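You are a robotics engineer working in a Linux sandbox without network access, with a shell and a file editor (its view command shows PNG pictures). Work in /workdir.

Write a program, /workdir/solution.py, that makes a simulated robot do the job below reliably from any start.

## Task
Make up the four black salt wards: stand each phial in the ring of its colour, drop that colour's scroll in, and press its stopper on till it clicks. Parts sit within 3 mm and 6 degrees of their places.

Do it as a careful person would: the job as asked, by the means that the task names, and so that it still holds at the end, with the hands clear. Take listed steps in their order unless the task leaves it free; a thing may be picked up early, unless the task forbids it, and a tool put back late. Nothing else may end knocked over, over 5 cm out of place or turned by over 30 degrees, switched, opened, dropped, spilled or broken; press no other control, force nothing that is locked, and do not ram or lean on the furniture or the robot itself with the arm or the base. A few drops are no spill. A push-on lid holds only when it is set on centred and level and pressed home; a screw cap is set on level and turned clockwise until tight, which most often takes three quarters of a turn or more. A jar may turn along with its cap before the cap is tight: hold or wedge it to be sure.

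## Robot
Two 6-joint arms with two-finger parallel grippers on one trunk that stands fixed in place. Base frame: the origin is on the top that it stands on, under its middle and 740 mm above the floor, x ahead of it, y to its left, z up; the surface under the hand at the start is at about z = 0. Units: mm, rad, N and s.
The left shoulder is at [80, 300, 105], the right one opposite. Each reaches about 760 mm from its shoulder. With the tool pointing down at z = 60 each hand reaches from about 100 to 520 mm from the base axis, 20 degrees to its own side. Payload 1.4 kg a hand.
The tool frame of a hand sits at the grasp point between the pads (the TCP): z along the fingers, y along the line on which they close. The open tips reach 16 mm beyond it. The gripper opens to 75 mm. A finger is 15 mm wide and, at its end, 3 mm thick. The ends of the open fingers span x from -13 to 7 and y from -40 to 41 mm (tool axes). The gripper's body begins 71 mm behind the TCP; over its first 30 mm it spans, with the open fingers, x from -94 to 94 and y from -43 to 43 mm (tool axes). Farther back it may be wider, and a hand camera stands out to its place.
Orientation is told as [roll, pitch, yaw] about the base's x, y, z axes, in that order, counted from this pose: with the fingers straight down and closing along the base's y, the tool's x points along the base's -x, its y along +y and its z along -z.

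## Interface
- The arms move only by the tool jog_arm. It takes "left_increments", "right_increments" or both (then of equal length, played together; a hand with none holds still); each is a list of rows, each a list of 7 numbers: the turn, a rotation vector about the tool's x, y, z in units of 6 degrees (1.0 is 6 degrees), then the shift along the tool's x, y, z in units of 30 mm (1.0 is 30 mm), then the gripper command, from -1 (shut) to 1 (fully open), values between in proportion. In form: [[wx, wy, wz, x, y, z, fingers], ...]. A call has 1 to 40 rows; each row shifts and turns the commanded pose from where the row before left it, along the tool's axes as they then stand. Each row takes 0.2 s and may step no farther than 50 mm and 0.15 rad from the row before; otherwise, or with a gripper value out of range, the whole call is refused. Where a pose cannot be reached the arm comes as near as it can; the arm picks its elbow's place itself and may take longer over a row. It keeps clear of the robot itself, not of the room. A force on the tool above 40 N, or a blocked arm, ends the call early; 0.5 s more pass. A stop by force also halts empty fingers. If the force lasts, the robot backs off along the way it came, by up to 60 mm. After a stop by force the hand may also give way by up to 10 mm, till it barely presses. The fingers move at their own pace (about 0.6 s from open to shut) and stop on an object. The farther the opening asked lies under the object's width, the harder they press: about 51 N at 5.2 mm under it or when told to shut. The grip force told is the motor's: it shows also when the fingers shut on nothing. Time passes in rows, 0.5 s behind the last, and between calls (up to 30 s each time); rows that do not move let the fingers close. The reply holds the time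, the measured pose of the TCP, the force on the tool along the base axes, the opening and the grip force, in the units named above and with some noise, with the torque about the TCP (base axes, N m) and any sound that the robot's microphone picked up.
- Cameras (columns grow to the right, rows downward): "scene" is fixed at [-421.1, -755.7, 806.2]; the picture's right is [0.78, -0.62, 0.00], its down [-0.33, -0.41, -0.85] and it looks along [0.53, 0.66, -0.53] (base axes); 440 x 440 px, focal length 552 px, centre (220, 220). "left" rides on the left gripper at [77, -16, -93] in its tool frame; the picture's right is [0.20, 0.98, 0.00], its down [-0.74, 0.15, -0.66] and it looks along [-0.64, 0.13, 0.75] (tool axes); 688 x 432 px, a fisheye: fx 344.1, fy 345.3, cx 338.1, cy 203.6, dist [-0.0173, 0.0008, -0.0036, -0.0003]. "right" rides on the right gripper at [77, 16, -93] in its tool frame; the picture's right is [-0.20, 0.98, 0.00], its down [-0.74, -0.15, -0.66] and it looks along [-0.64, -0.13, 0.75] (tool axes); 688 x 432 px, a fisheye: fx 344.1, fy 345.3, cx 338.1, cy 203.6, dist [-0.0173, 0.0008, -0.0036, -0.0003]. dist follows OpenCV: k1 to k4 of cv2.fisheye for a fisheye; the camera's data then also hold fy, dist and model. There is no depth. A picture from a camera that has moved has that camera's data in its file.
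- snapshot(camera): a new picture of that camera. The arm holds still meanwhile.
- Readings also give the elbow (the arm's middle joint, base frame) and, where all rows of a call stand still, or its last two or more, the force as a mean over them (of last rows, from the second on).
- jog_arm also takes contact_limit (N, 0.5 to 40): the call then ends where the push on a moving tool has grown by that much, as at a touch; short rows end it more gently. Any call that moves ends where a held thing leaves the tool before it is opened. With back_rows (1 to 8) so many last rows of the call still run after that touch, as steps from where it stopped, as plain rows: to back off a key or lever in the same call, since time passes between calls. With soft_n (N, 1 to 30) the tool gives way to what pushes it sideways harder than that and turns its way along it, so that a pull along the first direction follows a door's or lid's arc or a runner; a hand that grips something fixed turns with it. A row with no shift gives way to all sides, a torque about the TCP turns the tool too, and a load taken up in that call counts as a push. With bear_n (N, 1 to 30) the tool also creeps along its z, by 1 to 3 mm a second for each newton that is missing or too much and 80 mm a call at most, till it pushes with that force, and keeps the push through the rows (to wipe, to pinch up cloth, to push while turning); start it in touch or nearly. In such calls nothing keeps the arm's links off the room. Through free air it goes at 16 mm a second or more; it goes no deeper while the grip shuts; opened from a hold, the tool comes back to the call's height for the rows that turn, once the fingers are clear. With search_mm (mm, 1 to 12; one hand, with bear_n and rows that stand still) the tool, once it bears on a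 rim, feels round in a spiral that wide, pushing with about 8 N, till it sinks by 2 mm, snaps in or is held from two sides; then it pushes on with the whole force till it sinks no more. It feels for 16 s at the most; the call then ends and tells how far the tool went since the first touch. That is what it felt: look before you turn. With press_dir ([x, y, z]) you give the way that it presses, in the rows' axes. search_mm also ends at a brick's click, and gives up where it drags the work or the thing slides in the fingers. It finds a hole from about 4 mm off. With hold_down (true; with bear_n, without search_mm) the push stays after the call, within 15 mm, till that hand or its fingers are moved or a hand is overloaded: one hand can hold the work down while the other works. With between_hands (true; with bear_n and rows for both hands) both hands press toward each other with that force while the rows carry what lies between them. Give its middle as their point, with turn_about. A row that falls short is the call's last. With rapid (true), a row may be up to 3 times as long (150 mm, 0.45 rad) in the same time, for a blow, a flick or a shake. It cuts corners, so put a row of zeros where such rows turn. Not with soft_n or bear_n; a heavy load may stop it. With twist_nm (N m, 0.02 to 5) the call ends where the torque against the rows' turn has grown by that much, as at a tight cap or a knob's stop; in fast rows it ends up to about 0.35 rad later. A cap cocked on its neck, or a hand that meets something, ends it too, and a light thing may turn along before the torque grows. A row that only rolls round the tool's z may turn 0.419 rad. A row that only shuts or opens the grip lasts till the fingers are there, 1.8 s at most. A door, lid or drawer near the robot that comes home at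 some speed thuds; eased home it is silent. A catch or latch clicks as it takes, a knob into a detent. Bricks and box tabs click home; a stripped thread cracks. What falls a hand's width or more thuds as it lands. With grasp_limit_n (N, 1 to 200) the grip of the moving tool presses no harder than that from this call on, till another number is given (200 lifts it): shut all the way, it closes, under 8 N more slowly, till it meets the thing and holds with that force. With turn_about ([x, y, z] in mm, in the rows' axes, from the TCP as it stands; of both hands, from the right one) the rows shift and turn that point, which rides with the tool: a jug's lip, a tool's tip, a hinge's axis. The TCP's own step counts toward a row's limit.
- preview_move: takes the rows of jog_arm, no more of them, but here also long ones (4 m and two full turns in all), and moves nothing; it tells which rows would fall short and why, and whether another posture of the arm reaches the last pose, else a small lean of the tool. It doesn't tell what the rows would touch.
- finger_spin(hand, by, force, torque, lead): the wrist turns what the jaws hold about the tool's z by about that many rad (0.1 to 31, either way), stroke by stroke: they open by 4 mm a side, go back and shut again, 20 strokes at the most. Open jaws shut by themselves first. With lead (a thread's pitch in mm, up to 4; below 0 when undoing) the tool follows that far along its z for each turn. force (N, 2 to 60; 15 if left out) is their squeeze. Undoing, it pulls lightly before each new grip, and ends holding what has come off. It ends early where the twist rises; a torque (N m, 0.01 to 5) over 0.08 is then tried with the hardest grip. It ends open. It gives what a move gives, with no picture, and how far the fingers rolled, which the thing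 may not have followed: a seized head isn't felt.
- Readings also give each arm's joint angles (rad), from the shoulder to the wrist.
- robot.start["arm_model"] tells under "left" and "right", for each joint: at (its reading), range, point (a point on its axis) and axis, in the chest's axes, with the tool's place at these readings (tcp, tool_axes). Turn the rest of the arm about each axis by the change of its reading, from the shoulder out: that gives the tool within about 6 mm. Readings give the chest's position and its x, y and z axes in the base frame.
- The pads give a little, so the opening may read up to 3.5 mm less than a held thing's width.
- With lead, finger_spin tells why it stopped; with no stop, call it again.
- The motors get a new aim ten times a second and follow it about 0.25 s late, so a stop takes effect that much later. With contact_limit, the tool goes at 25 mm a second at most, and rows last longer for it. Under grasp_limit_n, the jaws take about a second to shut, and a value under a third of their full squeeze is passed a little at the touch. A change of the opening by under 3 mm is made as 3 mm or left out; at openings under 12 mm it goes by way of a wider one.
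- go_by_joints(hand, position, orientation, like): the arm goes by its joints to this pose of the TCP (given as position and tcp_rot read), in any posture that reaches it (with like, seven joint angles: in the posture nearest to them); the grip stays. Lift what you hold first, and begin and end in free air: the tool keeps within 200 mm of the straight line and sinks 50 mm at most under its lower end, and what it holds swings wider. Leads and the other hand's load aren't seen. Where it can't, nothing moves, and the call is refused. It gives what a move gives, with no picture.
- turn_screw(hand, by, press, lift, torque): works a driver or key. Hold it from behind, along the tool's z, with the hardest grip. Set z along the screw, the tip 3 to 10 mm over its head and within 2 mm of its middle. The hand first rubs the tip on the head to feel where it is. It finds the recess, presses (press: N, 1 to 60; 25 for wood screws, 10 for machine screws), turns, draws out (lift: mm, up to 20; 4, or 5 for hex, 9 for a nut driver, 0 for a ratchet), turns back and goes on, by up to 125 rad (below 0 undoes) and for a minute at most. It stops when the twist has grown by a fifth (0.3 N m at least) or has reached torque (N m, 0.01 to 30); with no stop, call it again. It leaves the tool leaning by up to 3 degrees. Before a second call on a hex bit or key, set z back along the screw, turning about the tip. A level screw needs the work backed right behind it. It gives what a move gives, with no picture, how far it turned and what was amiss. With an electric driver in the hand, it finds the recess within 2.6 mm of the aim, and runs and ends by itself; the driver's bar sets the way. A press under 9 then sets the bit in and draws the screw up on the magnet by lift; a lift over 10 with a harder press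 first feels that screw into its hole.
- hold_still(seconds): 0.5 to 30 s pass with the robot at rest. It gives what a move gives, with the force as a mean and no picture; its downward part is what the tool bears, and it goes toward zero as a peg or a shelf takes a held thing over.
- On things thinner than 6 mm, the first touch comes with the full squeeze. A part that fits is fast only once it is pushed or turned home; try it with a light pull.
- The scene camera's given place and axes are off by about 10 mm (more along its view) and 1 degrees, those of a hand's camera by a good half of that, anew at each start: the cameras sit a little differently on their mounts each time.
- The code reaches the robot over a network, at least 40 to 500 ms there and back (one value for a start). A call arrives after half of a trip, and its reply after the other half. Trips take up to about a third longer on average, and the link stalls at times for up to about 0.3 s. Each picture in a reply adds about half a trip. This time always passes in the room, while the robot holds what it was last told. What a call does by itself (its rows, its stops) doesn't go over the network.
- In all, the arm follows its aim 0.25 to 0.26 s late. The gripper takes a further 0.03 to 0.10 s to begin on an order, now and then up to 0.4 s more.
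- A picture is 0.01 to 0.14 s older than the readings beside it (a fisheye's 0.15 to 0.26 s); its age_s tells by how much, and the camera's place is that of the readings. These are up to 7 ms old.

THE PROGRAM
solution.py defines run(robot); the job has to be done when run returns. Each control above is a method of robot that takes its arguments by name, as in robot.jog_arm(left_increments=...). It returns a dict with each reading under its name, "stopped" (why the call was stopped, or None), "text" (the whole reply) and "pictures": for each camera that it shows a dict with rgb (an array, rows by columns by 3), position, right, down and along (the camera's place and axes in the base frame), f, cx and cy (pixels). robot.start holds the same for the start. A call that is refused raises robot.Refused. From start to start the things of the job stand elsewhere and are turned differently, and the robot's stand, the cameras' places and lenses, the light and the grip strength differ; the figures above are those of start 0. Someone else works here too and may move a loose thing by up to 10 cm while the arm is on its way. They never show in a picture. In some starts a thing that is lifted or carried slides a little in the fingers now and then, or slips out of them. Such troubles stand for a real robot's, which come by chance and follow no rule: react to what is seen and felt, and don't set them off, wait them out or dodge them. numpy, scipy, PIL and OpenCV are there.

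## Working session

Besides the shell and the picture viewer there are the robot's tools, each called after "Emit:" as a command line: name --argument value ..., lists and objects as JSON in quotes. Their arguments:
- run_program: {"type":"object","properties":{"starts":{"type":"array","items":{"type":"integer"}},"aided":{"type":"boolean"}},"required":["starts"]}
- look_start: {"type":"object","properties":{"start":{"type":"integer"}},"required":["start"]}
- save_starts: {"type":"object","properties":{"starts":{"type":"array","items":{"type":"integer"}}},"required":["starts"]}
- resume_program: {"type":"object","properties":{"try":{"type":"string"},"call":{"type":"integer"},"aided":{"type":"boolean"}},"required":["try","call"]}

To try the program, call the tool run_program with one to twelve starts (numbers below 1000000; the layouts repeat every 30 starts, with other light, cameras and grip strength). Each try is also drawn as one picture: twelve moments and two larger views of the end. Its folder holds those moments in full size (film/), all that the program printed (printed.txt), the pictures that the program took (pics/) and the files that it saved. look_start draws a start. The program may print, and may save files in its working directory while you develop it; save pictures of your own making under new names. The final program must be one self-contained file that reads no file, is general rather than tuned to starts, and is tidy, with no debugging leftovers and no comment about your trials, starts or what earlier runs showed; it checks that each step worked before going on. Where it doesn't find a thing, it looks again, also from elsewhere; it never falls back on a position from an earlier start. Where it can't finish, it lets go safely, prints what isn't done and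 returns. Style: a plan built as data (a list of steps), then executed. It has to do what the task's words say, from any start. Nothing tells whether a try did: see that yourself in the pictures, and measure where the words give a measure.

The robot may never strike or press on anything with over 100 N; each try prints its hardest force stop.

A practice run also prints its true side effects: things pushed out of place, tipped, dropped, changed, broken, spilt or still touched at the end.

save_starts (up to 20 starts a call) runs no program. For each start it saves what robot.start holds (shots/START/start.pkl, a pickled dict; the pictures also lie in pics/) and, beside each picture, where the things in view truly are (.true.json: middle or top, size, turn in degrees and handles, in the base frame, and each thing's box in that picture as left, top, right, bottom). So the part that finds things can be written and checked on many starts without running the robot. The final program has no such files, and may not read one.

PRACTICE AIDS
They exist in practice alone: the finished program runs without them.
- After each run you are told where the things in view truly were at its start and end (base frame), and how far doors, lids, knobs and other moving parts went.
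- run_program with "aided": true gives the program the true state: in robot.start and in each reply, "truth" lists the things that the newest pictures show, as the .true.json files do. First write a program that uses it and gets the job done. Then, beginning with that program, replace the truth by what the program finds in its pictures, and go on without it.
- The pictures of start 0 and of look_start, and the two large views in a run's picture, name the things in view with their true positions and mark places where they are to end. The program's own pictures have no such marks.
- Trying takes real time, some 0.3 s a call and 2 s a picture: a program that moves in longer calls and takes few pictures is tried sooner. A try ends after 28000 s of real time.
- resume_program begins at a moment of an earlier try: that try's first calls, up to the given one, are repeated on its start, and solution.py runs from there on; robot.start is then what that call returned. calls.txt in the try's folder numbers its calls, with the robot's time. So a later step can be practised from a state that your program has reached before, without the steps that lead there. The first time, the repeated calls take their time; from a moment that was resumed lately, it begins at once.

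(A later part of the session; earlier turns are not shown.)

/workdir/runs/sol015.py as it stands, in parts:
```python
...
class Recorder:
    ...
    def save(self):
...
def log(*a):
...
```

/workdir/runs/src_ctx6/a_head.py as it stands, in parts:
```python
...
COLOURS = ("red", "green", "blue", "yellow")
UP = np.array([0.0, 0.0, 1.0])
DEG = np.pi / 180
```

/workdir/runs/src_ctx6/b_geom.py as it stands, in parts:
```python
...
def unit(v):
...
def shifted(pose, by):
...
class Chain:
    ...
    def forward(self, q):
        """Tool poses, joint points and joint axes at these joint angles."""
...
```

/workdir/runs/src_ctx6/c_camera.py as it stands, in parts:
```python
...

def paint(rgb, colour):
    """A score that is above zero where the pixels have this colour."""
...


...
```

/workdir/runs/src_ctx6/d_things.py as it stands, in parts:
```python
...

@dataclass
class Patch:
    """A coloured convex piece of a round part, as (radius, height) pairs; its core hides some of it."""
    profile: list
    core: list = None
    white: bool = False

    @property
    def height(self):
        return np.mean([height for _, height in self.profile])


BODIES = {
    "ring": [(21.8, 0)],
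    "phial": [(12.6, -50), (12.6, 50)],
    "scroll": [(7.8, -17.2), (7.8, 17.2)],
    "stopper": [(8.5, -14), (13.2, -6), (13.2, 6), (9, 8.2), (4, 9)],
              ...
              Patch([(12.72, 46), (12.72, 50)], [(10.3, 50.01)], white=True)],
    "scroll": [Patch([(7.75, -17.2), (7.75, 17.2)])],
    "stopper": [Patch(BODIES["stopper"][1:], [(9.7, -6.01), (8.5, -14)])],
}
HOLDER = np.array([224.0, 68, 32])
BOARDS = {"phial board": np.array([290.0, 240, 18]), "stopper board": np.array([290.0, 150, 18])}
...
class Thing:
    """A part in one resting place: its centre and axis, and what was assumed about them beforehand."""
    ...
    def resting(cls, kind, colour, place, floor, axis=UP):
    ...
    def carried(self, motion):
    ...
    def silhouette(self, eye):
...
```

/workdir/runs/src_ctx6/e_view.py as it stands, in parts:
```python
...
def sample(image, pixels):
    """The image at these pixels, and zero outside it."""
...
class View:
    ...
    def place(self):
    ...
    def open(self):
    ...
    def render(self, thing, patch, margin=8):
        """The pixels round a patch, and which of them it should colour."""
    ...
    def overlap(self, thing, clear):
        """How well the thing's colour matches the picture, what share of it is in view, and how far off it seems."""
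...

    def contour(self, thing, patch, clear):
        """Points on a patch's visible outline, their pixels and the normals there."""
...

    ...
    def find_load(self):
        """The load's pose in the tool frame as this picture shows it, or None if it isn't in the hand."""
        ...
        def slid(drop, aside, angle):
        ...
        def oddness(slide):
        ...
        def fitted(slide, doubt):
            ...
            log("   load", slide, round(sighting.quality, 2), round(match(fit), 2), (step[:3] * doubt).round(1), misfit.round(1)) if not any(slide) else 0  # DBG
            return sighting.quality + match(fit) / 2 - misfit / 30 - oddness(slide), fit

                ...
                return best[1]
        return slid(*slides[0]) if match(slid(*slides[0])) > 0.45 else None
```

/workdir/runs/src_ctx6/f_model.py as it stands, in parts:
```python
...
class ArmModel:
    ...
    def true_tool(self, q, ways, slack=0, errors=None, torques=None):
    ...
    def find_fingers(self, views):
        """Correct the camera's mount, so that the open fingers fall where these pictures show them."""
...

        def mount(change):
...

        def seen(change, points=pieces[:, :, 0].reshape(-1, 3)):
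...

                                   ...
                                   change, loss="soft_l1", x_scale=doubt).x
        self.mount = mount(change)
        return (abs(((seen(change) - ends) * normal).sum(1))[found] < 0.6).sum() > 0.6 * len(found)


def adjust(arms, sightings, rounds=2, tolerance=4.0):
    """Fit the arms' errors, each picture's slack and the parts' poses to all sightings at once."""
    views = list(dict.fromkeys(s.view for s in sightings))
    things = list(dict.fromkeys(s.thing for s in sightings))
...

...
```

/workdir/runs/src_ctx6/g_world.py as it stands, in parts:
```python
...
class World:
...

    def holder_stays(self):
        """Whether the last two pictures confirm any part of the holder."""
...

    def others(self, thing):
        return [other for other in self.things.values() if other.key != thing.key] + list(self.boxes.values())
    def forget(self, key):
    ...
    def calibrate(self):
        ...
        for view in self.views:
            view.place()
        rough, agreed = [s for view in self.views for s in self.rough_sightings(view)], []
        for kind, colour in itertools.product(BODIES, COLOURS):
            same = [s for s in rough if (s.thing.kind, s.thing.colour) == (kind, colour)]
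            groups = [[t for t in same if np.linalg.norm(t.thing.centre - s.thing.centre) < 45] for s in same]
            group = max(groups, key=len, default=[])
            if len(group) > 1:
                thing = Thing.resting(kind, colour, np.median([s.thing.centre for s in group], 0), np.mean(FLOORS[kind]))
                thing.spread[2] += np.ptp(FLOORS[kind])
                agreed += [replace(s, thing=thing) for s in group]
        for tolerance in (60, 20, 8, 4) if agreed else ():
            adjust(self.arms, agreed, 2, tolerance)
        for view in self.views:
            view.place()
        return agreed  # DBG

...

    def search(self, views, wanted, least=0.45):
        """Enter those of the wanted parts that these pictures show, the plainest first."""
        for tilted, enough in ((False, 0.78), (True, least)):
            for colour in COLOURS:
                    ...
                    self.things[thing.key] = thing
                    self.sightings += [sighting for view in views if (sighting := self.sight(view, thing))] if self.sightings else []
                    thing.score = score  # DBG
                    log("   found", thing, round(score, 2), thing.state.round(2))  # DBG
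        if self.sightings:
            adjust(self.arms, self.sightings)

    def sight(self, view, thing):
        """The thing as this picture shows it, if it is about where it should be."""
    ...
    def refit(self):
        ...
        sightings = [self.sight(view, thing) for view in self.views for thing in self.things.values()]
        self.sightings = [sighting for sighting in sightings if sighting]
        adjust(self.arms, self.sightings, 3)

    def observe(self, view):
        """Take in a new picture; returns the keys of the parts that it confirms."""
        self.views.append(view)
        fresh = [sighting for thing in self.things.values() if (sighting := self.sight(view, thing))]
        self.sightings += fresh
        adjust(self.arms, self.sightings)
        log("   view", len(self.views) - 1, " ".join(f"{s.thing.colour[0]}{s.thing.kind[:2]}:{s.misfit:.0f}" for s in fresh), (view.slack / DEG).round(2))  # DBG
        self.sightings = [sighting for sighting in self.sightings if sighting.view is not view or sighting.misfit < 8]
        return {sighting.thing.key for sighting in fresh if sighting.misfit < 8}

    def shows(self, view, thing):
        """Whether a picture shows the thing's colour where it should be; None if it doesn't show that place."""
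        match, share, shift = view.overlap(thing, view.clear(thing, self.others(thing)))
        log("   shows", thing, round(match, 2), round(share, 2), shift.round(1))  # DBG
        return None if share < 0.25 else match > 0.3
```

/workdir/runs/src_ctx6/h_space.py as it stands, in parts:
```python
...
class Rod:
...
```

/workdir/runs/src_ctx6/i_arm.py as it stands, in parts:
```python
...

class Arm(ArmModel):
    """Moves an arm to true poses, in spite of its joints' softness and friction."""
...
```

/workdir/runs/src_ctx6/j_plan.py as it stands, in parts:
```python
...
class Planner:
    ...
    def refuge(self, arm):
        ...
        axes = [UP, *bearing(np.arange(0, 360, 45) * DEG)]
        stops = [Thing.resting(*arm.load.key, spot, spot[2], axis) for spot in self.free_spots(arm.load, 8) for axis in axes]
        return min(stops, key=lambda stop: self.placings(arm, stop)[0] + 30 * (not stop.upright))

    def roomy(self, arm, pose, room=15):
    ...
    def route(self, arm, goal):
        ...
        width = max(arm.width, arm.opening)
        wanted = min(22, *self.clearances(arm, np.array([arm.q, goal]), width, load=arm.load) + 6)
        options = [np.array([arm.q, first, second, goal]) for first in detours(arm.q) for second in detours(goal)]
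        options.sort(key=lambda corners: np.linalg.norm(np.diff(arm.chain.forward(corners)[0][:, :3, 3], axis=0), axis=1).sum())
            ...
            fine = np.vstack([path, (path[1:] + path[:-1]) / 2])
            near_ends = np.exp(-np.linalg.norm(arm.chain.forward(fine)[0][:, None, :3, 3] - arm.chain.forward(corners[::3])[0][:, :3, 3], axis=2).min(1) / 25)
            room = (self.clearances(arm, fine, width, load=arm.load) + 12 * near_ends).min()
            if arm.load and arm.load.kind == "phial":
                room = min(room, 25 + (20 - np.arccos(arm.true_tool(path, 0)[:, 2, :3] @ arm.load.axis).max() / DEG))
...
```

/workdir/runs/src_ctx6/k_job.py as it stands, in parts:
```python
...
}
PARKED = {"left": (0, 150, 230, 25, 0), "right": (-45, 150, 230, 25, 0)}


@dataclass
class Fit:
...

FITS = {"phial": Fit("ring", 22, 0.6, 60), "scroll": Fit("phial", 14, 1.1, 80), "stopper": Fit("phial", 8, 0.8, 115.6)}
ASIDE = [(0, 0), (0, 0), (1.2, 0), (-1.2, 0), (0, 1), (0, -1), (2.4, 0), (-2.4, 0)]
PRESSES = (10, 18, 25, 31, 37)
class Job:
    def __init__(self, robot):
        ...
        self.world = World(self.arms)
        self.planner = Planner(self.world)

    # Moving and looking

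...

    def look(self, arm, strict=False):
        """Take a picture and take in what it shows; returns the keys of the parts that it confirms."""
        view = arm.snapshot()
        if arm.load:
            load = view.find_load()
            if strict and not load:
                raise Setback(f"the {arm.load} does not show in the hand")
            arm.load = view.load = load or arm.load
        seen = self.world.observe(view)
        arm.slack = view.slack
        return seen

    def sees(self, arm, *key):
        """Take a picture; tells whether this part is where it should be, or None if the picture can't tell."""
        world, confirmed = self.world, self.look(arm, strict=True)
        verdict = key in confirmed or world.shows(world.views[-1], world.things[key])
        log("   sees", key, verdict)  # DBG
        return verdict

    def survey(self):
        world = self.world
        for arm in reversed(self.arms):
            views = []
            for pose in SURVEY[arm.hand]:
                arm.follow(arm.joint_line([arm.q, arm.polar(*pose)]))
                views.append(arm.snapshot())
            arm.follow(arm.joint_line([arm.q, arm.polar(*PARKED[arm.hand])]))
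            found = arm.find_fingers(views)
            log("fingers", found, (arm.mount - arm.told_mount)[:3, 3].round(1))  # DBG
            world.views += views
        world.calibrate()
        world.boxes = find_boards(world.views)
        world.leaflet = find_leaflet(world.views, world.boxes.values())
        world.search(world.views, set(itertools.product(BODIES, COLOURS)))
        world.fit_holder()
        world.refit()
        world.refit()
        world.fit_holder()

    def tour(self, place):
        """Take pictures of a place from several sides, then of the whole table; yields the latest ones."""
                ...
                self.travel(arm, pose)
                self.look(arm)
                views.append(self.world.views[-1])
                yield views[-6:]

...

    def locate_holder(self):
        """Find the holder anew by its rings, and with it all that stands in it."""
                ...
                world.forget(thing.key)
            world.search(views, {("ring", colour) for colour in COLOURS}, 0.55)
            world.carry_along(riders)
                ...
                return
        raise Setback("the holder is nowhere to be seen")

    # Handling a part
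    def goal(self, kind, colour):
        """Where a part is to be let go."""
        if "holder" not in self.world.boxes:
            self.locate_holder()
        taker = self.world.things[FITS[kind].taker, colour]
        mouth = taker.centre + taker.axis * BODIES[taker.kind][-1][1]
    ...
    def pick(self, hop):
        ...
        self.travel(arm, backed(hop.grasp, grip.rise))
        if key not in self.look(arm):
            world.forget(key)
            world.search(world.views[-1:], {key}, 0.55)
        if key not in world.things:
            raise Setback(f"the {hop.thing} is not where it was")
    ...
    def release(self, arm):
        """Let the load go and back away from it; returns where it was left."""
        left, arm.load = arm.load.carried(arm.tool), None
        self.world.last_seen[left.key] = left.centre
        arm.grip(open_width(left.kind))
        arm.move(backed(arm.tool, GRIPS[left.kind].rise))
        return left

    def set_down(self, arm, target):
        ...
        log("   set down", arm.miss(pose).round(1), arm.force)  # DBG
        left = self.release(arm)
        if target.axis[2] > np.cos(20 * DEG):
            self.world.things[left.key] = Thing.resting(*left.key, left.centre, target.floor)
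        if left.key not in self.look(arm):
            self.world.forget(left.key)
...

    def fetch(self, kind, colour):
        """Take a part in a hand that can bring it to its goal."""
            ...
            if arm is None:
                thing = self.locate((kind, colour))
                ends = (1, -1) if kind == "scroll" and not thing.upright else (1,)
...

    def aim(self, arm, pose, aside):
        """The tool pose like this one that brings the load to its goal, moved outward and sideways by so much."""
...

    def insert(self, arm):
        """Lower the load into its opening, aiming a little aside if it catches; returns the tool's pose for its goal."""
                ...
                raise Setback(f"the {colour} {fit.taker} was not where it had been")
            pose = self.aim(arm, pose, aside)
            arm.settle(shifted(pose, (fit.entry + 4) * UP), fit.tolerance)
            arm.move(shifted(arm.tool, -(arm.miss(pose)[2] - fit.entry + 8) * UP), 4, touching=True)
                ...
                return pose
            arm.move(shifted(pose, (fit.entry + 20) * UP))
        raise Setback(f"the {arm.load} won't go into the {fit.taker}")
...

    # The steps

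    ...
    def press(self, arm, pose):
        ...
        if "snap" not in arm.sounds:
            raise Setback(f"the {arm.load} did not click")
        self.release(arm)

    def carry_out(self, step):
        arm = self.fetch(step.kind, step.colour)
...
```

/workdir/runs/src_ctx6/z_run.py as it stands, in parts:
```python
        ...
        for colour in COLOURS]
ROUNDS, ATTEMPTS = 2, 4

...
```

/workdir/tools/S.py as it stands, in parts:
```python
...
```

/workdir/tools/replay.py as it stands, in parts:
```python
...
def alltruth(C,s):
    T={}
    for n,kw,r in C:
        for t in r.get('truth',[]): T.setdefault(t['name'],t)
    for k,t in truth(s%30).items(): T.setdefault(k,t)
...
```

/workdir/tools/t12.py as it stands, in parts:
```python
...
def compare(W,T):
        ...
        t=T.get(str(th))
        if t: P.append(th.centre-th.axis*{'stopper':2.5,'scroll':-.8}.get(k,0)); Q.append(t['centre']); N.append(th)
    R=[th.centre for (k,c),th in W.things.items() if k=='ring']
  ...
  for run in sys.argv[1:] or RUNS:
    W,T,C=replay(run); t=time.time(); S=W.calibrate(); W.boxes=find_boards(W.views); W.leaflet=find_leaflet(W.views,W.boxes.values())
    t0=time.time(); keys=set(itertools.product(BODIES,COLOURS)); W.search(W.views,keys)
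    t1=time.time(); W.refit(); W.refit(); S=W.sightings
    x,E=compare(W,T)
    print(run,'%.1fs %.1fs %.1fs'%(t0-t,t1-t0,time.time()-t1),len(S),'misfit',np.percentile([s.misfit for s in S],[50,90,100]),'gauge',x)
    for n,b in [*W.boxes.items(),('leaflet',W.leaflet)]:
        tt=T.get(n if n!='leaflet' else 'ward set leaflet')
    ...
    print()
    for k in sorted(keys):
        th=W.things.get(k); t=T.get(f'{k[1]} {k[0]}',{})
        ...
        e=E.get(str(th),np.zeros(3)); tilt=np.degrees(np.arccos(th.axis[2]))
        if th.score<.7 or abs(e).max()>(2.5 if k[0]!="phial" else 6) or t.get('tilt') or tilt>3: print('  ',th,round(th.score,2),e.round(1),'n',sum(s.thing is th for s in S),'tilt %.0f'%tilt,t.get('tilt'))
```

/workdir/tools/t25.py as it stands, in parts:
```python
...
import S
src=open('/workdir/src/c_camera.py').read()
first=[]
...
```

```bash
cd /workdir; cat tools/ed.py
python3 - <<'E'
import sys; sys.path.insert(0,'tools')
import re
def rep(f,a,b):
    p=f'src/{f}.py'; s=open(p).read(); assert s.count(a)==1,(f,s.count(a),a[:60]); open(p,'w').write(s.replace(a,b))
def cut(f,a,z,b):
    p=f'src/{f}.py'; s=open(p).read(); i=s.index(a); j=s.index(z,i) if z else len(s); open(p,'w').write(s[:i]+b+s[j:])

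# things
rep('d_things','''    "scroll": [(7.8, -17.2), (7.8, 17.2)],''','''    "scroll": [(6.75, -18.05), (7.7, -17.1), (7.7, 17.1), (6.75, 18.05)],''')
rep('d_things','''    "scroll": [Patch([(7.75, -17.2), (7.75, 17.2)])],''','''    "scroll": [Patch(BODIES["scroll"])],''')
rep('d_things','''BODIES = {
''','''@dataclass
class Fit:
    """How a kind of part is put in: into what, how deep, how exactly, and at what height its centre ends."""
    taker: str
    entry: float
    tolerance: float
    height: float


BODIES = {
''')
rep('d_things','''HOLDER = np.array''','''FITS = {"phial": Fit("ring", 22, 0.6, 60), "scroll": Fit("phial", 14, 1.1, 80), "stopper": Fit("phial", 8, 0.8, 115.6)}
HOLDER = np.array''')
cut('k_job','@dataclass\nclass Fit:','ASIDE =','')
rep('k_job','"right": (-45, 150, 230, 25, 0)}\n\n\n','"right": (-45, 150, 230, 25, 0)}\n')

# camera
rep('c_camera','''def paint(rgb, colour):''','''# Hues are the logarithms of red over green and of green over blue: that of empty glass, and how a scroll turns it.
GLASS = np.array([0.03, 0.27])
TINTS = {"red": (1, -0.2), "green": (-0.8, 0.6), "blue": (-0.3, -0.95), "yellow": (0.1, 1)}


def paint(rgb, colour):''')

# view
rep('e_view','''    def contour(self, thing, patch, clear):''','''    def tint(self, scroll, clear):
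        """How much of a scroll's colour shows through the glass of its phial."""
        pixels, drawn = self.render(scroll, Patch([(5, -12), (5, 17)]))
        column, row = np.int32(pixels[drawn & (sample(clear, pixels) > 0)]).T
        hues = -np.diff(np.log(self.image[row, column] + 6.0))
        return (np.median(hues, 0) - GLASS) @ TINTS[scroll.colour] if len(hues) else 0

    def contour(self, thing, patch, clear):''')
rep('e_view','''            return sighting.quality + match(fit) / 2 - misfit / 30 - oddness(slide), fit''','''            likeness = match(fit)
            return (sighting.quality + likeness / 2 - misfit / 30 - oddness(slide)) * (likeness > 0.42), fit''')
rep('e_view','match(slid(*slides[0])) > 0.45 else','match(slid(*slides[0])) > 0.55 else')

# world
cut('g_world','    def holder_stays(self):','    def others(','''    def home(self, kind, colour):
        """A part as it sits in its place; None as long as what takes it is not in its own."""
        taker = self.things.get((FITS[kind].taker, colour))
        if taker is None or not (taker.kind == "ring" or self.at_home(*taker.key)):
            return None
        centre = taker.centre + taker.axis * (FITS[kind].height - taker.centre[2])
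        return Thing(kind, colour, centre, taker.axis, [0.8, 0.8, 0.8, 0.015, 0.015, 0.01])

    def at_home(self, kind, colour):
        home, thing = self.home(kind, colour), self.things.get((kind, colour))
        return bool(home and thing and np.linalg.norm(home.centre - thing.centre) < 5)

    def loose(self, colour):
        """The keys of a colour's parts that are neither in their places nor in a hand."""
        held = {arm.load.key for arm in self.arms if arm.load}
        return {(kind, colour) for kind in FITS if not self.at_home(kind, colour)} - held

    def views_of(self, things):
        """The pictures that confirm any of these things."""
        return [sighting.view for sighting in self.sightings if sighting.thing in things]

''')
rep('g_world','''            view.place()
        return agreed  # DBG
''','''            view.place()

    def take_stock(self):
        """Find everything in the pictures so far; a first pass over the upright parts serves to calibrate the arms."""
        self.calibrate()
        for least, tilted in ((0.55, False), (0.45, True)):
            self.things, self.sightings = {}, []
            self.boxes = find_boards(self.views)
            self.leaflet = find_leaflet(self.views, self.boxes.values())
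            self.search(self.views, set(itertools.product(BODIES, COLOURS)), least, tilted)
            for _ in range(2):
                self.fit_holder()
                self.refit()
        self.fit_holder()
''')
rep('g_world','''    def search(self, views, wanted, least=0.45):''','''    def search(self, views, wanted, least, any_pose=True):''')
rep('g_world','((False, 0.78), (True, least)):','((False, 0.78), (any_pose, least)):')
rep('g_world','''                    self.sightings += [sighting for view in views if (sighting := self.sight(view, thing))] if self.sightings else []
''','''                    self.sightings += filter(None, (self.sight(view, thing) for view in views if self.sightings))
''')
rep('g_world','''    def sight(self, view, thing):''','''    def reconsider(self, thing):
        """Find a part anew if the latest picture leaves any doubt about it, with earlier ones if it hasn't moved."""
        view, views = self.views[-1], self.views_of([thing])
        if view not in views:
            views = [view]
        elif thing.upright and view.overlap(thing, view.clear(thing, self.others(thing)))[0] > 0.65:
            return
        else:
            self.sightings = [sighting for sighting in self.sightings if sighting.thing is not thing]
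        self.forget(thing.key)
        self.search(views, self.loose(thing.colour), 0.55)

    def sight(self, view, thing):''')
rep('g_world','''        self.sightings = [sighting for sighting in sightings if sighting]
        adjust(self.arms, self.sightings, 3)
''','''        self.sightings = [sighting for sighting in sightings if sighting]
        adjust(self.arms, self.sightings, 3)
        for view in self.views:
            view.place()
''')
rep('g_world','''        if self.sightings:
            adjust(self.arms, self.sightings)
''','''        adjust(self.arms, self.sightings)
''')
rep('g_world','for tolerance in (60, 20, 8, 4) if agreed else ():','for tolerance in (60, 20, 8, 4):')
rep('f_model','''    views = list(dict.fromkeys(s.view''','''    if not sightings:
        return
    views = list(dict.fromkeys(s.view''')
cut('g_world','    def observe(self, view):',None,'''    def observe(self, view):
        """Take in a new picture."""
        self.views.append(view)
        self.sightings += filter(None, (self.sight(view, thing) for thing in self.things.values()))
        adjust(self.arms, self.sightings)
        log("   view", len(self.views) - 1, " ".join(f"{s.thing.colour[0]}{s.thing.kind[:2]}:{s.misfit:.0f}" for s in self.sightings if s.view is view), (view.slack / DEG).round(2))  # DBG
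        self.sightings = [sighting for sighting in self.sightings if sighting.view is not view or sighting.misfit < 8]

    def votes(self, thing, views):
        """How many more of these pictures show the thing where it should be than show that place without it."""
        total = 0
        for view in views:
            clear = view.clear(thing, self.others(thing))
            match, share, _ = view.overlap(thing, clear)
            behind_glass = thing.kind == "scroll" and thing.floor > HOLDER[2]
            if view in self.views_of([thing]):
                total += 1
            elif share > 0.25:
                total += 1 if match > 0.3 or (behind_glass and view.tint(thing, clear) > 0.12) else -1
                log("   votes", thing, round(match, 2), round(share, 2), behind_glass and round(view.tint(thing, clear), 2))  # DBG
        return total
''')

# planner
rep('j_plan','''        stops = [Thing.resting(*arm.load.key, spot, spot[2], axis) for spot in self.free_spots(arm.load, 8) for axis in axes]
        return min(stops, key=lambda stop: self.placings(arm, stop)[0] + 30 * (not stop.upright))
''','''        for gap in (0, 12, 35):
            stops = [Thing.resting(*arm.load.key, spot, spot[2] + gap, axis)
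                     for spot in self.free_spots(arm.load, 8) for axis in axes]
            costs = [self.placings(arm, stop)[0] + 30 * (not stop.upright) for stop in stops]
            if np.isfinite(costs).any():
                return stops[np.argmin(costs)]
        raise Setback(f"there is no room to set the {arm.load} down")
''')
cut('j_plan','        wanted = min(22,','        options = [np.array','''        ends = np.array([arm.q, goal])
        room_at_ends = self.clearances(arm, ends, width, load=arm.load)
        wanted, allowances = min(22, *np.maximum(room_at_ends, 0) + 6), np.array([max(12, 6 - room_at_ends[0]), 12])
''')
cut('j_plan','            near_ends =','            if arm.load and','''            gaps = np.linalg.norm(arm.chain.forward(fine)[0][:, None, :3, 3] - arm.chain.forward(ends)[0][:, :3, 3], axis=2)
            room = (self.clearances(arm, fine, width, load=arm.load) + (allowances * np.exp(-gaps / 25)).max(1)).min()
''')

# job
rep('k_job','''        self.planner = Planner(self.world)
''','''        self.planner = Planner(self.world)
        self.clicked = set()
''')
cut('k_job','    def look(self, arm, strict=False):','    def locate_holder(self):','''    def look(self, arm, strict=False):
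        """Take a picture and take in what it shows."""
        view = arm.snapshot()
        if arm.load:
            load = view.find_load()
            if strict and not load:
                raise Setback(f"the {arm.load} does not show in the hand")
            arm.load = view.load = load or arm.load
        self.world.observe(view)
        arm.slack = view.slack
        return view

    def survey(self):
        for arm in reversed(self.arms):
            views = []
            with contextlib.suppress(Setback):
                for pose in SURVEY[arm.hand]:
                    arm.follow(arm.joint_line([arm.q, arm.polar(*pose)]))
                    views.append(arm.snapshot())
                arm.follow(arm.joint_line([arm.q, arm.polar(*PARKED[arm.hand])]))
            arm.find_fingers(views or [arm.snapshot()])
            log("fingers", (arm.mount - arm.told_mount)[:3, 3].round(1))  # DBG
            self.world.views += views
        self.world.take_stock()

    def tour(self, place):
        """Take pictures of a place from several sides, then of the whole table; after each, yields all so far."""
        views = []
        stops = [] if place is None else self.planner.vantages(place)[:4]
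        stops += [(arm, shifted(arm.true_tool(arm.polar(*pose), 0), arm.overhang * UP))
                  for arm in reversed(self.arms) for pose in SURVEY[arm.hand]]
        for arm, pose in stops:
            if self.planner.roomy(arm, pose):
                self.travel(arm, pose)
                views.append(self.look(arm))
                yield views

    def locate(self, kind, colour):
        """A part's pose; if that isn't known, the part is looked for."""
        world, key, views = self.world, (kind, colour), []
        for views in () if key in world.things else self.tour(world.last_seen.get(key)):
            log("  locate", key, world.last_seen.get(key))  # DBG
            world.search(views[-6:], world.loose(colour), 0.5 if len(views) > 2 else 0.7)
            if key not in world.things and world.votes(world.home(*key), views) > 1:
                world.things[key] = world.home(*key)
            if key in world.things:
                break
        if key not in world.things:
            # It may have been taken for another part of its colour.
            for other in world.loose(colour):
                world.forget(other)
            world.search(views, world.loose(colour), 0.45)
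        if key not in world.things:
            raise Lost(f"the {colour} {kind} is nowhere to be seen")
        return world.things[key]

''')
rep('k_job','world.search(views, {("ring", colour) for colour in COLOURS}, 0.55)','world.search(views[-6:], {("ring", colour) for colour in COLOURS}, 0.55)')
rep('k_job','''        raise Setback("the holder is nowhere to be seen")
''','''        raise Lost("the holder is nowhere to be seen")

    def inspect(self):
        """Look at the holder from several sides; find it anew if it has moved, and forget what has left it."""
        world, views = self.world, []
        if "holder" in world.boxes:
            *_, views = [], *itertools.islice(self.tour(world.boxes["holder"].pose[:3, 3]), 3)
        if len([view for view in world.views_of(world.riders) if view in views]) < 2:
            self.locate_holder()
            views = world.views[-2:]
        for thing in world.riders:
            if thing.kind != "ring" and world.votes(thing, views) < 0:
                log("  inspect forgets", thing)  # DBG
                world.forget(thing.key)
''')
cut('k_job','''        if "holder" not in self.world.boxes:
            self.locate_holder()
        taker''','        mouth =','''        if self.world.home(kind, colour) is None:
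            raise Setback(f"the {colour} {FITS[kind].taker} has left its place")
        taker = self.world.things[FITS[kind].taker, colour]
''')
rep('k_job','''        if key not in self.look(arm):
            world.forget(key)
            world.search(world.views[-1:], {key}, 0.55)
''','''        self.look(arm)
        world.reconsider(world.things[key])
''')
rep('k_job','''        """Let the load go and back away from it; returns where it was left."""
        left, arm.load = arm.load.carried(arm.tool), None
        self.world.last_seen[left.key] = left.centre
        arm.grip(open_width(left.kind))
        arm.move(backed(arm.tool, GRIPS[left.kind].rise))
        return left
''','''        """Let the load go and back away from it."""
        left, arm.load = arm.load.carried(arm.tool), None
        self.world.last_seen[left.key] = left.centre
        arm.grip(open_width(left.kind))
        arm.move(backed(arm.tool, GRIPS[left.kind].rise))
''')
cut('k_job','        left = self.release(arm)','    def fetch(','''        self.release(arm)
        self.world.search([self.look(arm)], self.world.loose(target.colour), 0.7)

''')
rep('k_job','thing = self.locate((kind, colour))','thing = self.locate(kind, colour)')
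cut('k_job','    def insert(self, arm):','            pose = self.aim(arm, pose, aside)\n','''    def trust(self, arm, taker):
        """Take a picture; above zero if it speaks for this part of the holder being where it was."""
        world, view = self.world, self.look(arm, strict=True)
        return world.votes(world.things[taker], [view]) + 0.5 * (view in world.views_of(world.riders))

    def approach(self, arm):
        """Bring the load over its opening, making sure that this is still there; returns the tool's pose for its goal."""
        (kind, colour), fit = arm.load.key, FITS[arm.load.kind]
        for inspected in (False, True):
            pose = self.planner.placing(arm, self.goal(kind, colour))
            hover = shifted(pose, (fit.entry + 16) * UP)
            afar = backed(hover, 50)
            self.travel(arm, afar if self.planner.roomy(arm, afar, 5) else hover)
            trust = self.trust(arm, (fit.taker, colour))
            if trust >= 0 or inspected:
                arm.move(shifted(self.aim(arm, pose), (fit.entry + 12) * UP))
                trust += 2 * self.trust(arm, (fit.taker, colour))
            log("   trust", trust)  # DBG
            if trust > 0 or inspected:
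                return pose
            self.inspect()

    def insert(self, arm):
        """Lower the load into its opening, aiming a little aside if it catches; returns the tool's pose for its goal."""
        pose, fit, arm.sounds = self.approach(arm), FITS[arm.load.kind], ""
        for aside in ASIDE:
''')
rep('k_job','def aim(self, arm, pose, aside):','def aim(self, arm, pose, aside=(0, 0)):')
cut('k_job','''            arm.move(shifted(pose, (fit.entry + 20) * UP))''','    # The steps','''            arm.move(shifted(pose, (fit.entry + 16) * UP))
            self.look(arm, strict=True)
        raise Setback(f"the {arm.load} won't go into the {fit.taker}")

    def confirm(self, arm, kind, colour):
        """Make sure that a picture, from here or from farther back, shows the part in its place."""
        world = self.world
        home = world.things[kind, colour] = world.home(kind, colour)
        farther = (views[-1] for views in itertools.islice(self.tour(home.centre), 3))
        if not any(world.votes(home, [view]) > 0 for view in itertools.chain([self.look(arm)], farther)):
            world.forget(home.key)
            raise Setback(f"the {home} is not in its place")
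        log("   in place", (home.state - home.expected).round(2))  # DBG

''')
rep('k_job','''            raise Setback(f"the {arm.load} did not click")
''','''            raise Setback(f"the {arm.load} did not click")
        self.clicked.add(arm.load.colour)
''')
cut('k_job','    def carry_out(self, step):',None,'''    def done(self, step):
        return self.world.at_home(step.kind, step.colour) and (step.action != "press" or step.colour in self.clicked)

    def carry_out(self, step):
        key = step.kind, step.colour
        self.let_go(keep=key)
        if self.world.home(*key) is None or "holder" not in self.world.boxes:
            self.locate_holder()
        if not any(arm.load for arm in self.arms):
            self.locate(*key)
        if not self.done(step):
            arm = self.fetch(*key)
            getattr(self, step.action)(arm, self.insert(arm))
            self.confirm(arm, *key)

    def recover(self):
        """After a setback: give up a part that is no longer held, and get the hands into free air."""
        for arm in self.arms:
            if arm.load and not arm.width > diameter(arm.load.kind) - 5:
                self.world.last_seen[arm.load.key], arm.load = arm.tool[:3, 3], None
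            if arm.load is None and arm.opening == 0:
                arm.grip(open_width("stopper"))
            raised = shifted(arm.tool, 35 * UP)
            for pose in () if arm.tool[2, 3] > 140 else [raised] if arm.load else [backed(arm.tool, 40), raised]:
                with contextlib.suppress(Setback):
                    arm.move(pose, touching=True)
                    break

    def let_go(self, keep=None):
        """Set down whatever else is in a hand."""
        for arm in self.arms:
            if arm.load and arm.load.key != keep:
                self.set_down(arm, self.planner.refuge(arm))
''')
rep('i_arm','''class Arm(ArmModel):''','''class Lost(Setback):
    """Something is not to be found, even in pictures of the whole table."""


class Arm(ArmModel):''')
rep('f_model','''        self.mount = mount(change)
        return (abs(((seen(change) - ends) * normal).sum(1))[found] < 0.6).sum() > 0.6 * len(found)
''','''        if (abs(((seen(change) - ends) * normal).sum(1))[found] < 0.6).sum() > 0.4 * len(found):
            self.mount = mount(change)
''')
cut('z_run','ROUNDS, ATTEMPTS',None,'''ROUNDS, ATTEMPTS = 3, 4


def attempt(robot, task, *arguments):
    """Run a task; returns the trouble that stopped it, if any."""
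    try:
        task(*arguments)
    except (Setback, robot.Refused) as trouble:
        print(f"setback: {trouble}")
        log("  SETBACK", trouble)  # DBG
        return trouble
    return None


def due(job, step):
    """Whether the step is the next one for its ward."""
    return step is next((other for other in PLAN if other.colour == step.colour and not job.done(other)), None)


def persist(robot, job, step):
    """Try a step until it is done; after every second setback, set the part down and check the holder."""
    for number in range(1, ATTEMPTS + 1):
        log(step.action, step.colour, len(robot.calls))  # DBG
        trouble = attempt(robot, job.carry_out, step)
        if trouble:
            attempt(robot, job.recover)
        if trouble and number % 2 == 0:
            attempt(robot, job.let_go)
            attempt(robot, job.inspect)
        if isinstance(trouble, Lost) or not due(job, step):
            break


def run(robot):
    robot = Recorder(robot)  # DBG
    try: main(robot)  # DBG
    except Exception: import traceback; log(traceback.format_exc()); print(traceback.format_exc())  # DBG
    finally: robot.save()  # DBG
def main(robot):  # DBG
    job = Job(robot)
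    attempt(robot, job.survey)
    for _ in range(ROUNDS):
        for step in PLAN:
            if due(job, step):
                persist(robot, job, step)
        attempt(robot, job.let_go)
        attempt(robot, job.inspect)
        if all(job.done(step) for step in PLAN):
            break
    for arm in job.arms:
        attempt(robot, job.park, arm)
    for step in PLAN:
        if not job.done(step):
            print(f"not done: {step.action} the {step.colour} {step.kind}")
    log("LEFT", [(step.kind, step.colour) for step in PLAN if not job.done(step)])  # DBG
''')
E
sed -i 's/^    ok=\[a.find_fingers.*/    for a in arms: a.find_fingers([v for v in W.views if v.arm is a])/; /if not all(ok)/d' tools/replay.py
python3 - <<'E'
p='/workdir/tools/t12.py'; s=open(p).read()
i=s.index("    W,T,C=replay(run); t="); j=s.index("    x,E=compare")
s=s[:i]+"    W,T,C=replay(run,10**9 if run[:3]=='007' else 50); t=t0=t1=time.time(); W.take_stock(); S=W.sightings; keys=set(itertools.product(BODIES,COLOURS))\n"+s[j:]
s=s.replace("'%.1fs %.1fs %.1fs'%(t0-t,t1-t0,time.time()-t1)","'%.1fs'%(time.time()-t1)").replace("'scroll':-.8","'scroll':0")
i=s.index("    for n,b in [*W.boxes"); j=s.index("    for k in sorted(keys)")
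s=s[:i]+"    if len(W.boxes)<3 or not W.leaflet: print('   BOXES',list(W.boxes),bool(W.leaflet))\n"+s[j:]
s=s.replace("""or t.get('tilt') or tilt>3: print""","""or abs(tilt-t.get('tilt',0))>6: print""")
open(p,'w').write(s)
p='/workdir/tools/replay.py'; s=open(p).read()
s=s.replace("    for n,kw,r in C:\n        for t in r.get('truth'","    for n,kw,r in C[:50]:\n        for t in r.get('truth'"); open(p,'w').write(s)
E
cd tools; export OMP_NUM_THREADS=1; (python3 t12.py 015_start12 015_start5 015_start1 015_start17 015_start18 015_start8 014_start3 014_start4 014_start13 > ../v/o1.txt 2>&1 & python3 t12.py 014_start20 012_start2 007_start94 007_start95 007_start101 007_start102 007_start103 007_start107 007_start108 007_start116 > ../v/o2.txt 2>&1; wait); cat ../v/o1.txt ../v/o2.txt
```

```text
def rep(f,a,b,n=1):
    f='/workdir/src/'+f if '/' not in f else f
    s=open(f).read(); assert s.count(a)>=1,('not found',f,a[:60]); assert n==0 or s.count(a)==n,('count',s.count(a),a[:60]); open(f,'w').write(s.replace(a,b))
def between(f,a,b,new):
    f='/workdir/src/'+f; s=open(f).read(); i=s.index(a); j=s.index(b,i+1) if b else len(s); open(f,'w').write(s[:i]+new+s[j:])
015_start12 46.3s 104 misfit [ 2.39  7.06 52.82] gauge [-1.82 -0.77 -0.8 ]
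   green phial 0.66 [ 0.3 -0.1  0.2] n 7 tilt 1 0
   yellow ring 0.6 [0. 0. 0.] n 4 tilt 0 None
   blue scroll 0.65 [ 0.1 -0.3 -1.2] n 7 tilt 0 0
  MISSING ('scroll', 'green') {'name': 'green scroll', 'centre': [421.0, -506.0, 36.0], 'size': [16.0, 16.0, 36.0], 'yaw': -34.0, 'tilt': 0, 'foot_top_z': [18.0, 54.0]}
   yellow scroll 0.5 [ 12.8  -8.4 -16.3] n 9 tilt 0 0
   green stopper 0.81 [ 0.3 -2.9 -1.1] n 7 tilt 0 0
   red stopper 0.67 [ 0.2 -3.6  0.1] n 5 tilt 60 63
   yellow stopper 0.64 [ 0.6 -0.7  0.8] n 6 tilt 180 0
015_start5 43.1s 120 misfit [1.31 3.39 6.25] gauge [-2.02  1.52  0.32]
   green stopper 0.59 [ 0.3 -0.4 -0.1] n 5 tilt 133 131
015_start1 41.2s 114 misfit [1.59 3.15 8.11] gauge [-2.2   1.75 -0.28]
015_start17 38.8s 111 misfit [ 1.64  3.01 10.13] gauge [-1.2   1.08 -0.56]
015_start18 45.1s 113 misfit [1.54 3.02 8.91] gauge [-2.3   2.31 -0.37]
015_start8 54.0s 133 misfit [ 1.64  3.92 16.83] gauge [-1.58 -0.54 -0.43]
   green phial 0.66 [ 0.   2.  -0.1] n 4 tilt 0 0
   yellow ring 0.67 [0. 0. 0.] n 11 tilt 0 None
014_start3 50.8s 114 misfit [ 1.83  3.53 24.43] gauge [-1.27  0.75 -0.23]
   blue phial 0.7 [-0.2  3.8  0.4] n 7 tilt 1 0
   green phial 0.63 [0.1 3.3 0. ] n 4 tilt 1 0
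   yellow ring 0.65 [0. 0. 0.] n 8 tilt 0 None
   blue scroll 0.57 [-0.3 -0.2 -0.1] n 6 tilt 0 0
   green scroll 0.6 [-0.  -0.6 -0.2] n 7 tilt 0 0
   red scroll 0.66 [-1.2  0.3 -0.8] n 8 tilt 0 0
   yellow scroll 0.59 [-0.5  0.5 -0.3] n 9 tilt 0 0
014_start4 53.2s 113 misfit [ 1.34  4.18 15.85] gauge [-0.88 -0.08 -0.56]
   blue phial 0.7 [-0.1  0.9  0.1] n 7 tilt 0 0
   yellow ring 0.48 [0. 0. 0.] n 2 tilt 0 None
   red scroll 0.69 [-0.3  0.2 -0.9] n 11 tilt 0 0
014_start13 45.9s 108 misfit [1.69 3.82 4.71] gauge [-1.   -0.16  0.45]
   yellow ring 0.68 [0. 0. 0.] n 7 tilt 1 None
   blue scroll 0.65 [ 0.5 -0.3  0. ] n 8 tilt 0 0
   green scroll 0.64 [-0.1 -1.   0. ] n 4 tilt 1 0
   green stopper 0.62 [-0.2  0.2 -0.9] n 6 tilt 179 180
014_start20 43.7s 112 misfit [1.55 3.25 6.34] gauge [-1.49  0.07  0.01]
012_start2 39.1s 116 misfit [1.77 3.88 6.36] gauge [-0.34  0.2  -0.3 ]
   green phial 0.68 [-0.1  0.2 -0.2] n 4 tilt 1 0
   blue scroll 0.6 [ 0.1 -0.5 -0.3] n 6 tilt 0 0
   yellow scroll 0.69 [ 0.  -0.5 -0.4] n 10 tilt 0 0
007_start94 37.2s 115 misfit [1.48 2.8  6.31] gauge [-1.46  1.71  0.14]
007_start95 49.9s 108 misfit [1.55 3.45 6.63] gauge [-1.96  0.99 -0.06]
   green phial 0.69 [0.  3.1 0. ] n 4 tilt 0 0
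   blue scroll 0.7 [-0.1 -0.2 -0.2] n 10 tilt 1 0
  MISSING ('stopper', 'green') {'name': 'green stopper', 'centre': [509.0, -124.0, 16.0], 'size': [27.0, 27.0, 23.0], 'yaw': -101.0, 'tilt': 131, 'foot_top_z': [-3.0, 36.0]}
007_start101 36.7s 107 misfit [1.58 3.2  8.19] gauge [-1.46  1.14  0.12]
   green scroll 0.67 [-0.2  0.1 -0.7] n 10 tilt 1 0
007_start102 39.9s 106 misfit [1.24 3.   6.77] gauge [-2.22  0.41  0.73]
   yellow phial 0.7 [-0.9  1.5 -0.3] n 4 tilt 0 0
007_start103 40.3s 106 misfit [1.34 2.94 5.44] gauge [-1.13 -0.97  0.28]
   yellow ring 0.53 [0. 0. 0.] n 6 tilt 0 None
   green scroll 0.63 [-0.  -0.2 -0.5] n 4 tilt 1 0
   green stopper 0.68 [-0.8  0.3 -1. ] n 4 tilt 179 180
007_start107 42.9s 106 misfit [1.6  4.1  8.85] gauge [-1.36  1.42 -0.31]
007_start108 41.9s 106 misfit [1.54 2.61 7.67] gauge [-1.93  1.89 -0.34]
007_start116 45.9s 117 misfit [ 1.63  3.41 10.03] gauge [-1.93  0.3  -0.59]
   yellow stopper 0.92 [ 1.1 -2.9 -0.6] n 7 tilt 1 0
```

```bash
cd /workdir/tools; cat > t33.py <<'E'
from t12 import *
run=sys.argv[1]; W,T,C=replay(run,50); VERBOSE[0]=1; W.take_stock(); VERBOSE[0]=0
for a in W.arms: print(show(a))
for n,b in W.boxes.items(): print(n,b.pose[:3,3],T.get(n,{}).get('centre'))
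for i,v in enumerate(W.views): print(i,(v.slack/DEG).round(2)," ".join(f"{s.thing.colour[0]}{s.thing.kind[:2]}:{s.misfit:.0f}" for s in W.sightings if s.view is v))
ims=[]
for i in eval(sys.argv[2]):
    v=W.views[i]; im=v.image.copy()
    for t in W.things.values():
        if unit(t.centre-v.eye)@v.pose[:3,2]>.4: cv2.polylines(im,[np.int32(v.pixels(t.silhouette(v.eye))*16)],True,(0,255,255),1,cv2.LINE_AA,4)
    for b in W.boxes.values(): cv2.polylines(im,[np.int32(v.pixels(b.silhouette(0))*16)],True,(255,0,255),1,cv2.LINE_AA,4)
    ims.append(im[::-1,::-1])
sheet(ims,2)
E
rm -f ../v/a.png; python3 t33.py 015_start12 "[0,1,3,10]" | cut -c1-130
```

```text
   found red ring 0.86 [ 392.28 -137.3    32.      0.      0.      1.  ]
   found green ring 0.84 [ 379.68 -245.05   32.      0.      0.      1.  ]
   found green stopper 0.8 [ 396.51 -575.4    14.      0.      0.      1.  ]
   found blue ring 0.89 [398.34 -83.82  32.     0.     0.     1.  ]
   found red phial 0.78 [448.46  85.6   54.     0.     0.     1.  ]
   found red scroll 0.58 [ 206.1  -369.03   18.05    0.      0.      1.  ]
   found green phial 0.67 [374.59 174.14  54.     0.     0.     1.  ]
   found blue phial 0.67 [312.35  79.78  54.     0.     0.     1.  ]
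   found blue stopper 0.65 [ 197.31 -563.58   14.      0.      0.      1.  ]
   found blue scroll 0.65 [ 423.16 -352.97   18.05    0.      0.      1.  ]
   found yellow scroll 0.65 [ 435.68 -466.74   36.05    0.      0.      1.  ]
   found yellow phial 0.63 [241.46 168.66  54.     0.     0.     1.  ]
   found yellow ring 0.61 [ 386.14 -191.28   32.      0.      0.      1.  ]
   found red ring 0.87 [ 393.31 -133.32   32.      0.      0.      1.  ]
   found red phial 0.81 [447.99  84.46  54.     0.     0.     1.  ]
   found green ring 0.89 [ 381.29 -241.12   32.      0.      0.      1.  ]
   found green stopper 0.81 [ 400.08 -573.82   14.      0.      0.      1.  ]
   found blue ring 0.86 [399.72 -79.92  32.     0.     0.     1.  ]
   found blue stopper 0.79 [ 198.08 -559.77   14.      0.      0.      1.  ]
   found red scroll 0.76 [ 207.74 -359.23   18.05    0.      0.      1.  ]
   found red stopper 0.67 [ 464.28 -562.08   14.49   -0.15   -0.88    0.45]
   found green phial 0.66 [375.73 170.13  54.     0.     0.     1.  ]
   found blue phial 0.7 [315.72  77.35  54.     0.     0.     1.  ]
   found blue scroll 0.65 [ 424.29 -349.08   18.05    0.      0.      1.  ]
   found yellow phial 0.72 [244.15 164.28  54.     0.     0.     1.  ]
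   found yellow stopper 0.64 [ 312.83 -366.25    9.      0.      0.     -1.  ]
   found yellow ring 0.6 [ 387.61 -186.63   32.      0.      0.      1.  ]
   found yellow scroll 0.5 [ 456.23 -476.28   18.05    0.      0.      1.  ]
[[-0.8   0.08  0.76 -0.02 -3.25  2.75]
 [ 0.    0.09 -0.11  0.64  0.39 -0.  ]
 [-0.16 -0.03 -0.02 -0.02 -0.04 -0.05]
 [ 1.2  -0.87 -0.05  0.03 -2.02  0.01]
 [-1.05 -0.16  0.29  0.12 -0.07  0.04]]
[[ 0.1   0.16  0.23 -4.53  1.04 -0.61]
 [ 0.    0.02 -0.03  0.16  0.33  0.  ]
 [-0.11  0.03 -0.   -0.04 -0.03 -0.02]
 [ 0.86  0.82  0.98  0.06 -0.73  0.  ]
 [-0.16  0.38  0.19  0.14 -0.18  0.  ]]
phial board [348. 129.   9.] [345.0, 128.0, 9.0]
stopper board [132. 543.   9.] [360.0, -459.0, 9.0]
holder [ 390.19 -160.42   15.92] None
0 [ 0.08 -0.04 -0.02  0.02 -0.03 -0.03] rri:4 gri:3 gst:2 bri:2 rst:2 bsc:2 yri:2 ysc:36
1 [-0.04 -0.01 -0.02 -0.03 -0.01  0.04] gst:2 bst:1 rst:2 bsc:1 ysc:30
2 [-0.04  0.04  0.07  0.1   0.11  0.03] gst:2 bst:1 rst:1 ysc:19
3 [ 0.02 -0.02 -0.02 -0.   -0.01  0.01] rri:3 gri:3 gst:2 bst:1 rsc:2 yst:3 yri:1 ysc:7
4 [-0.01 -0.   -0.03 -0.07 -0.09  0.03] rri:3 gri:4 rsc:2 bph:2 yst:3 yri:2 ysc:24
5 [-0.01 -0.02  0.    0.03 -0.1   0.1 ] gri:3 bph:1 bsc:1 yst:2
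6 [-0.05 -0.01  0.01  0.02  0.02  0.11] gri:3 bri:4 rsc:1 bph:4 yst:7
7 [ 0.01  0.    0.02  0.07  0.05 -0.05] rri:2 rph:2 bri:2 gph:2 bph:3 yph:1
8 [ 0.03  0.04  0.01 -0.04  0.01 -0.01] rri:2 rph:3 bri:1 bph:2 yph:2
9 [-0.    0.02  0.   -0.06 -0.02 -0.16] rri:2 rph:3 gri:5 bri:3 bsc:2 yst:3 yri:3 ysc:53
10 [ 0.01 -0.03 -0.04 -0.05  0.04 -0.02] gst:3 rst:2 bsc:1 ysc:37
11 [ 0.01  0.01  0.01 -0.02 -0.06 -0.03] gst:2 bsc:2 ysc:30
12 [ 0.01  0.    0.    0.03  0.08 -0.04] gri:2 gst:2 bst:1 rst:5 bsc:2 yst:8 ysc:16
13 [ 0.02  0.01 -0.01 -0.03 -0.01  0.03] rph:8 gph:2
14 [0. 0. 0. 0. 0. 0.] 
15 [-0.05  0.01  0.01  0.02  0.11 -0.01] rph:1 gph:1
16 [-0.03 -0.03 -0.02 -0.01 -0.11  0.08] rph:2 gph:4 bph:1 yph:3
17 [ 0.01  0.01  0.01 -0.04 -0.06  0.07] bph:5 yph:3
18 [ 0.02  0.01  0.   -0.02  0.05 -0.05] rph:1 bph:6 yph:1
19 [ 0.01  0.    0.01  0.07  0.05 -0.11] rri:3 rph:2 bri:4 gph:2 bph:1 yph:2
20 [-0.01 -0.    0.01  0.02  0.01  0.04] rri:3 rph:1 bri:4 bph:3
21 [ 0.   -0.01 -0.02 -0.02 -0.02  0.01] rri:3 rph:4 bri:3 gph:3 bph:3
22 [ 0.05  0.    0.01  0.01 -0.02 -0.04] rph:4 gph:1
```

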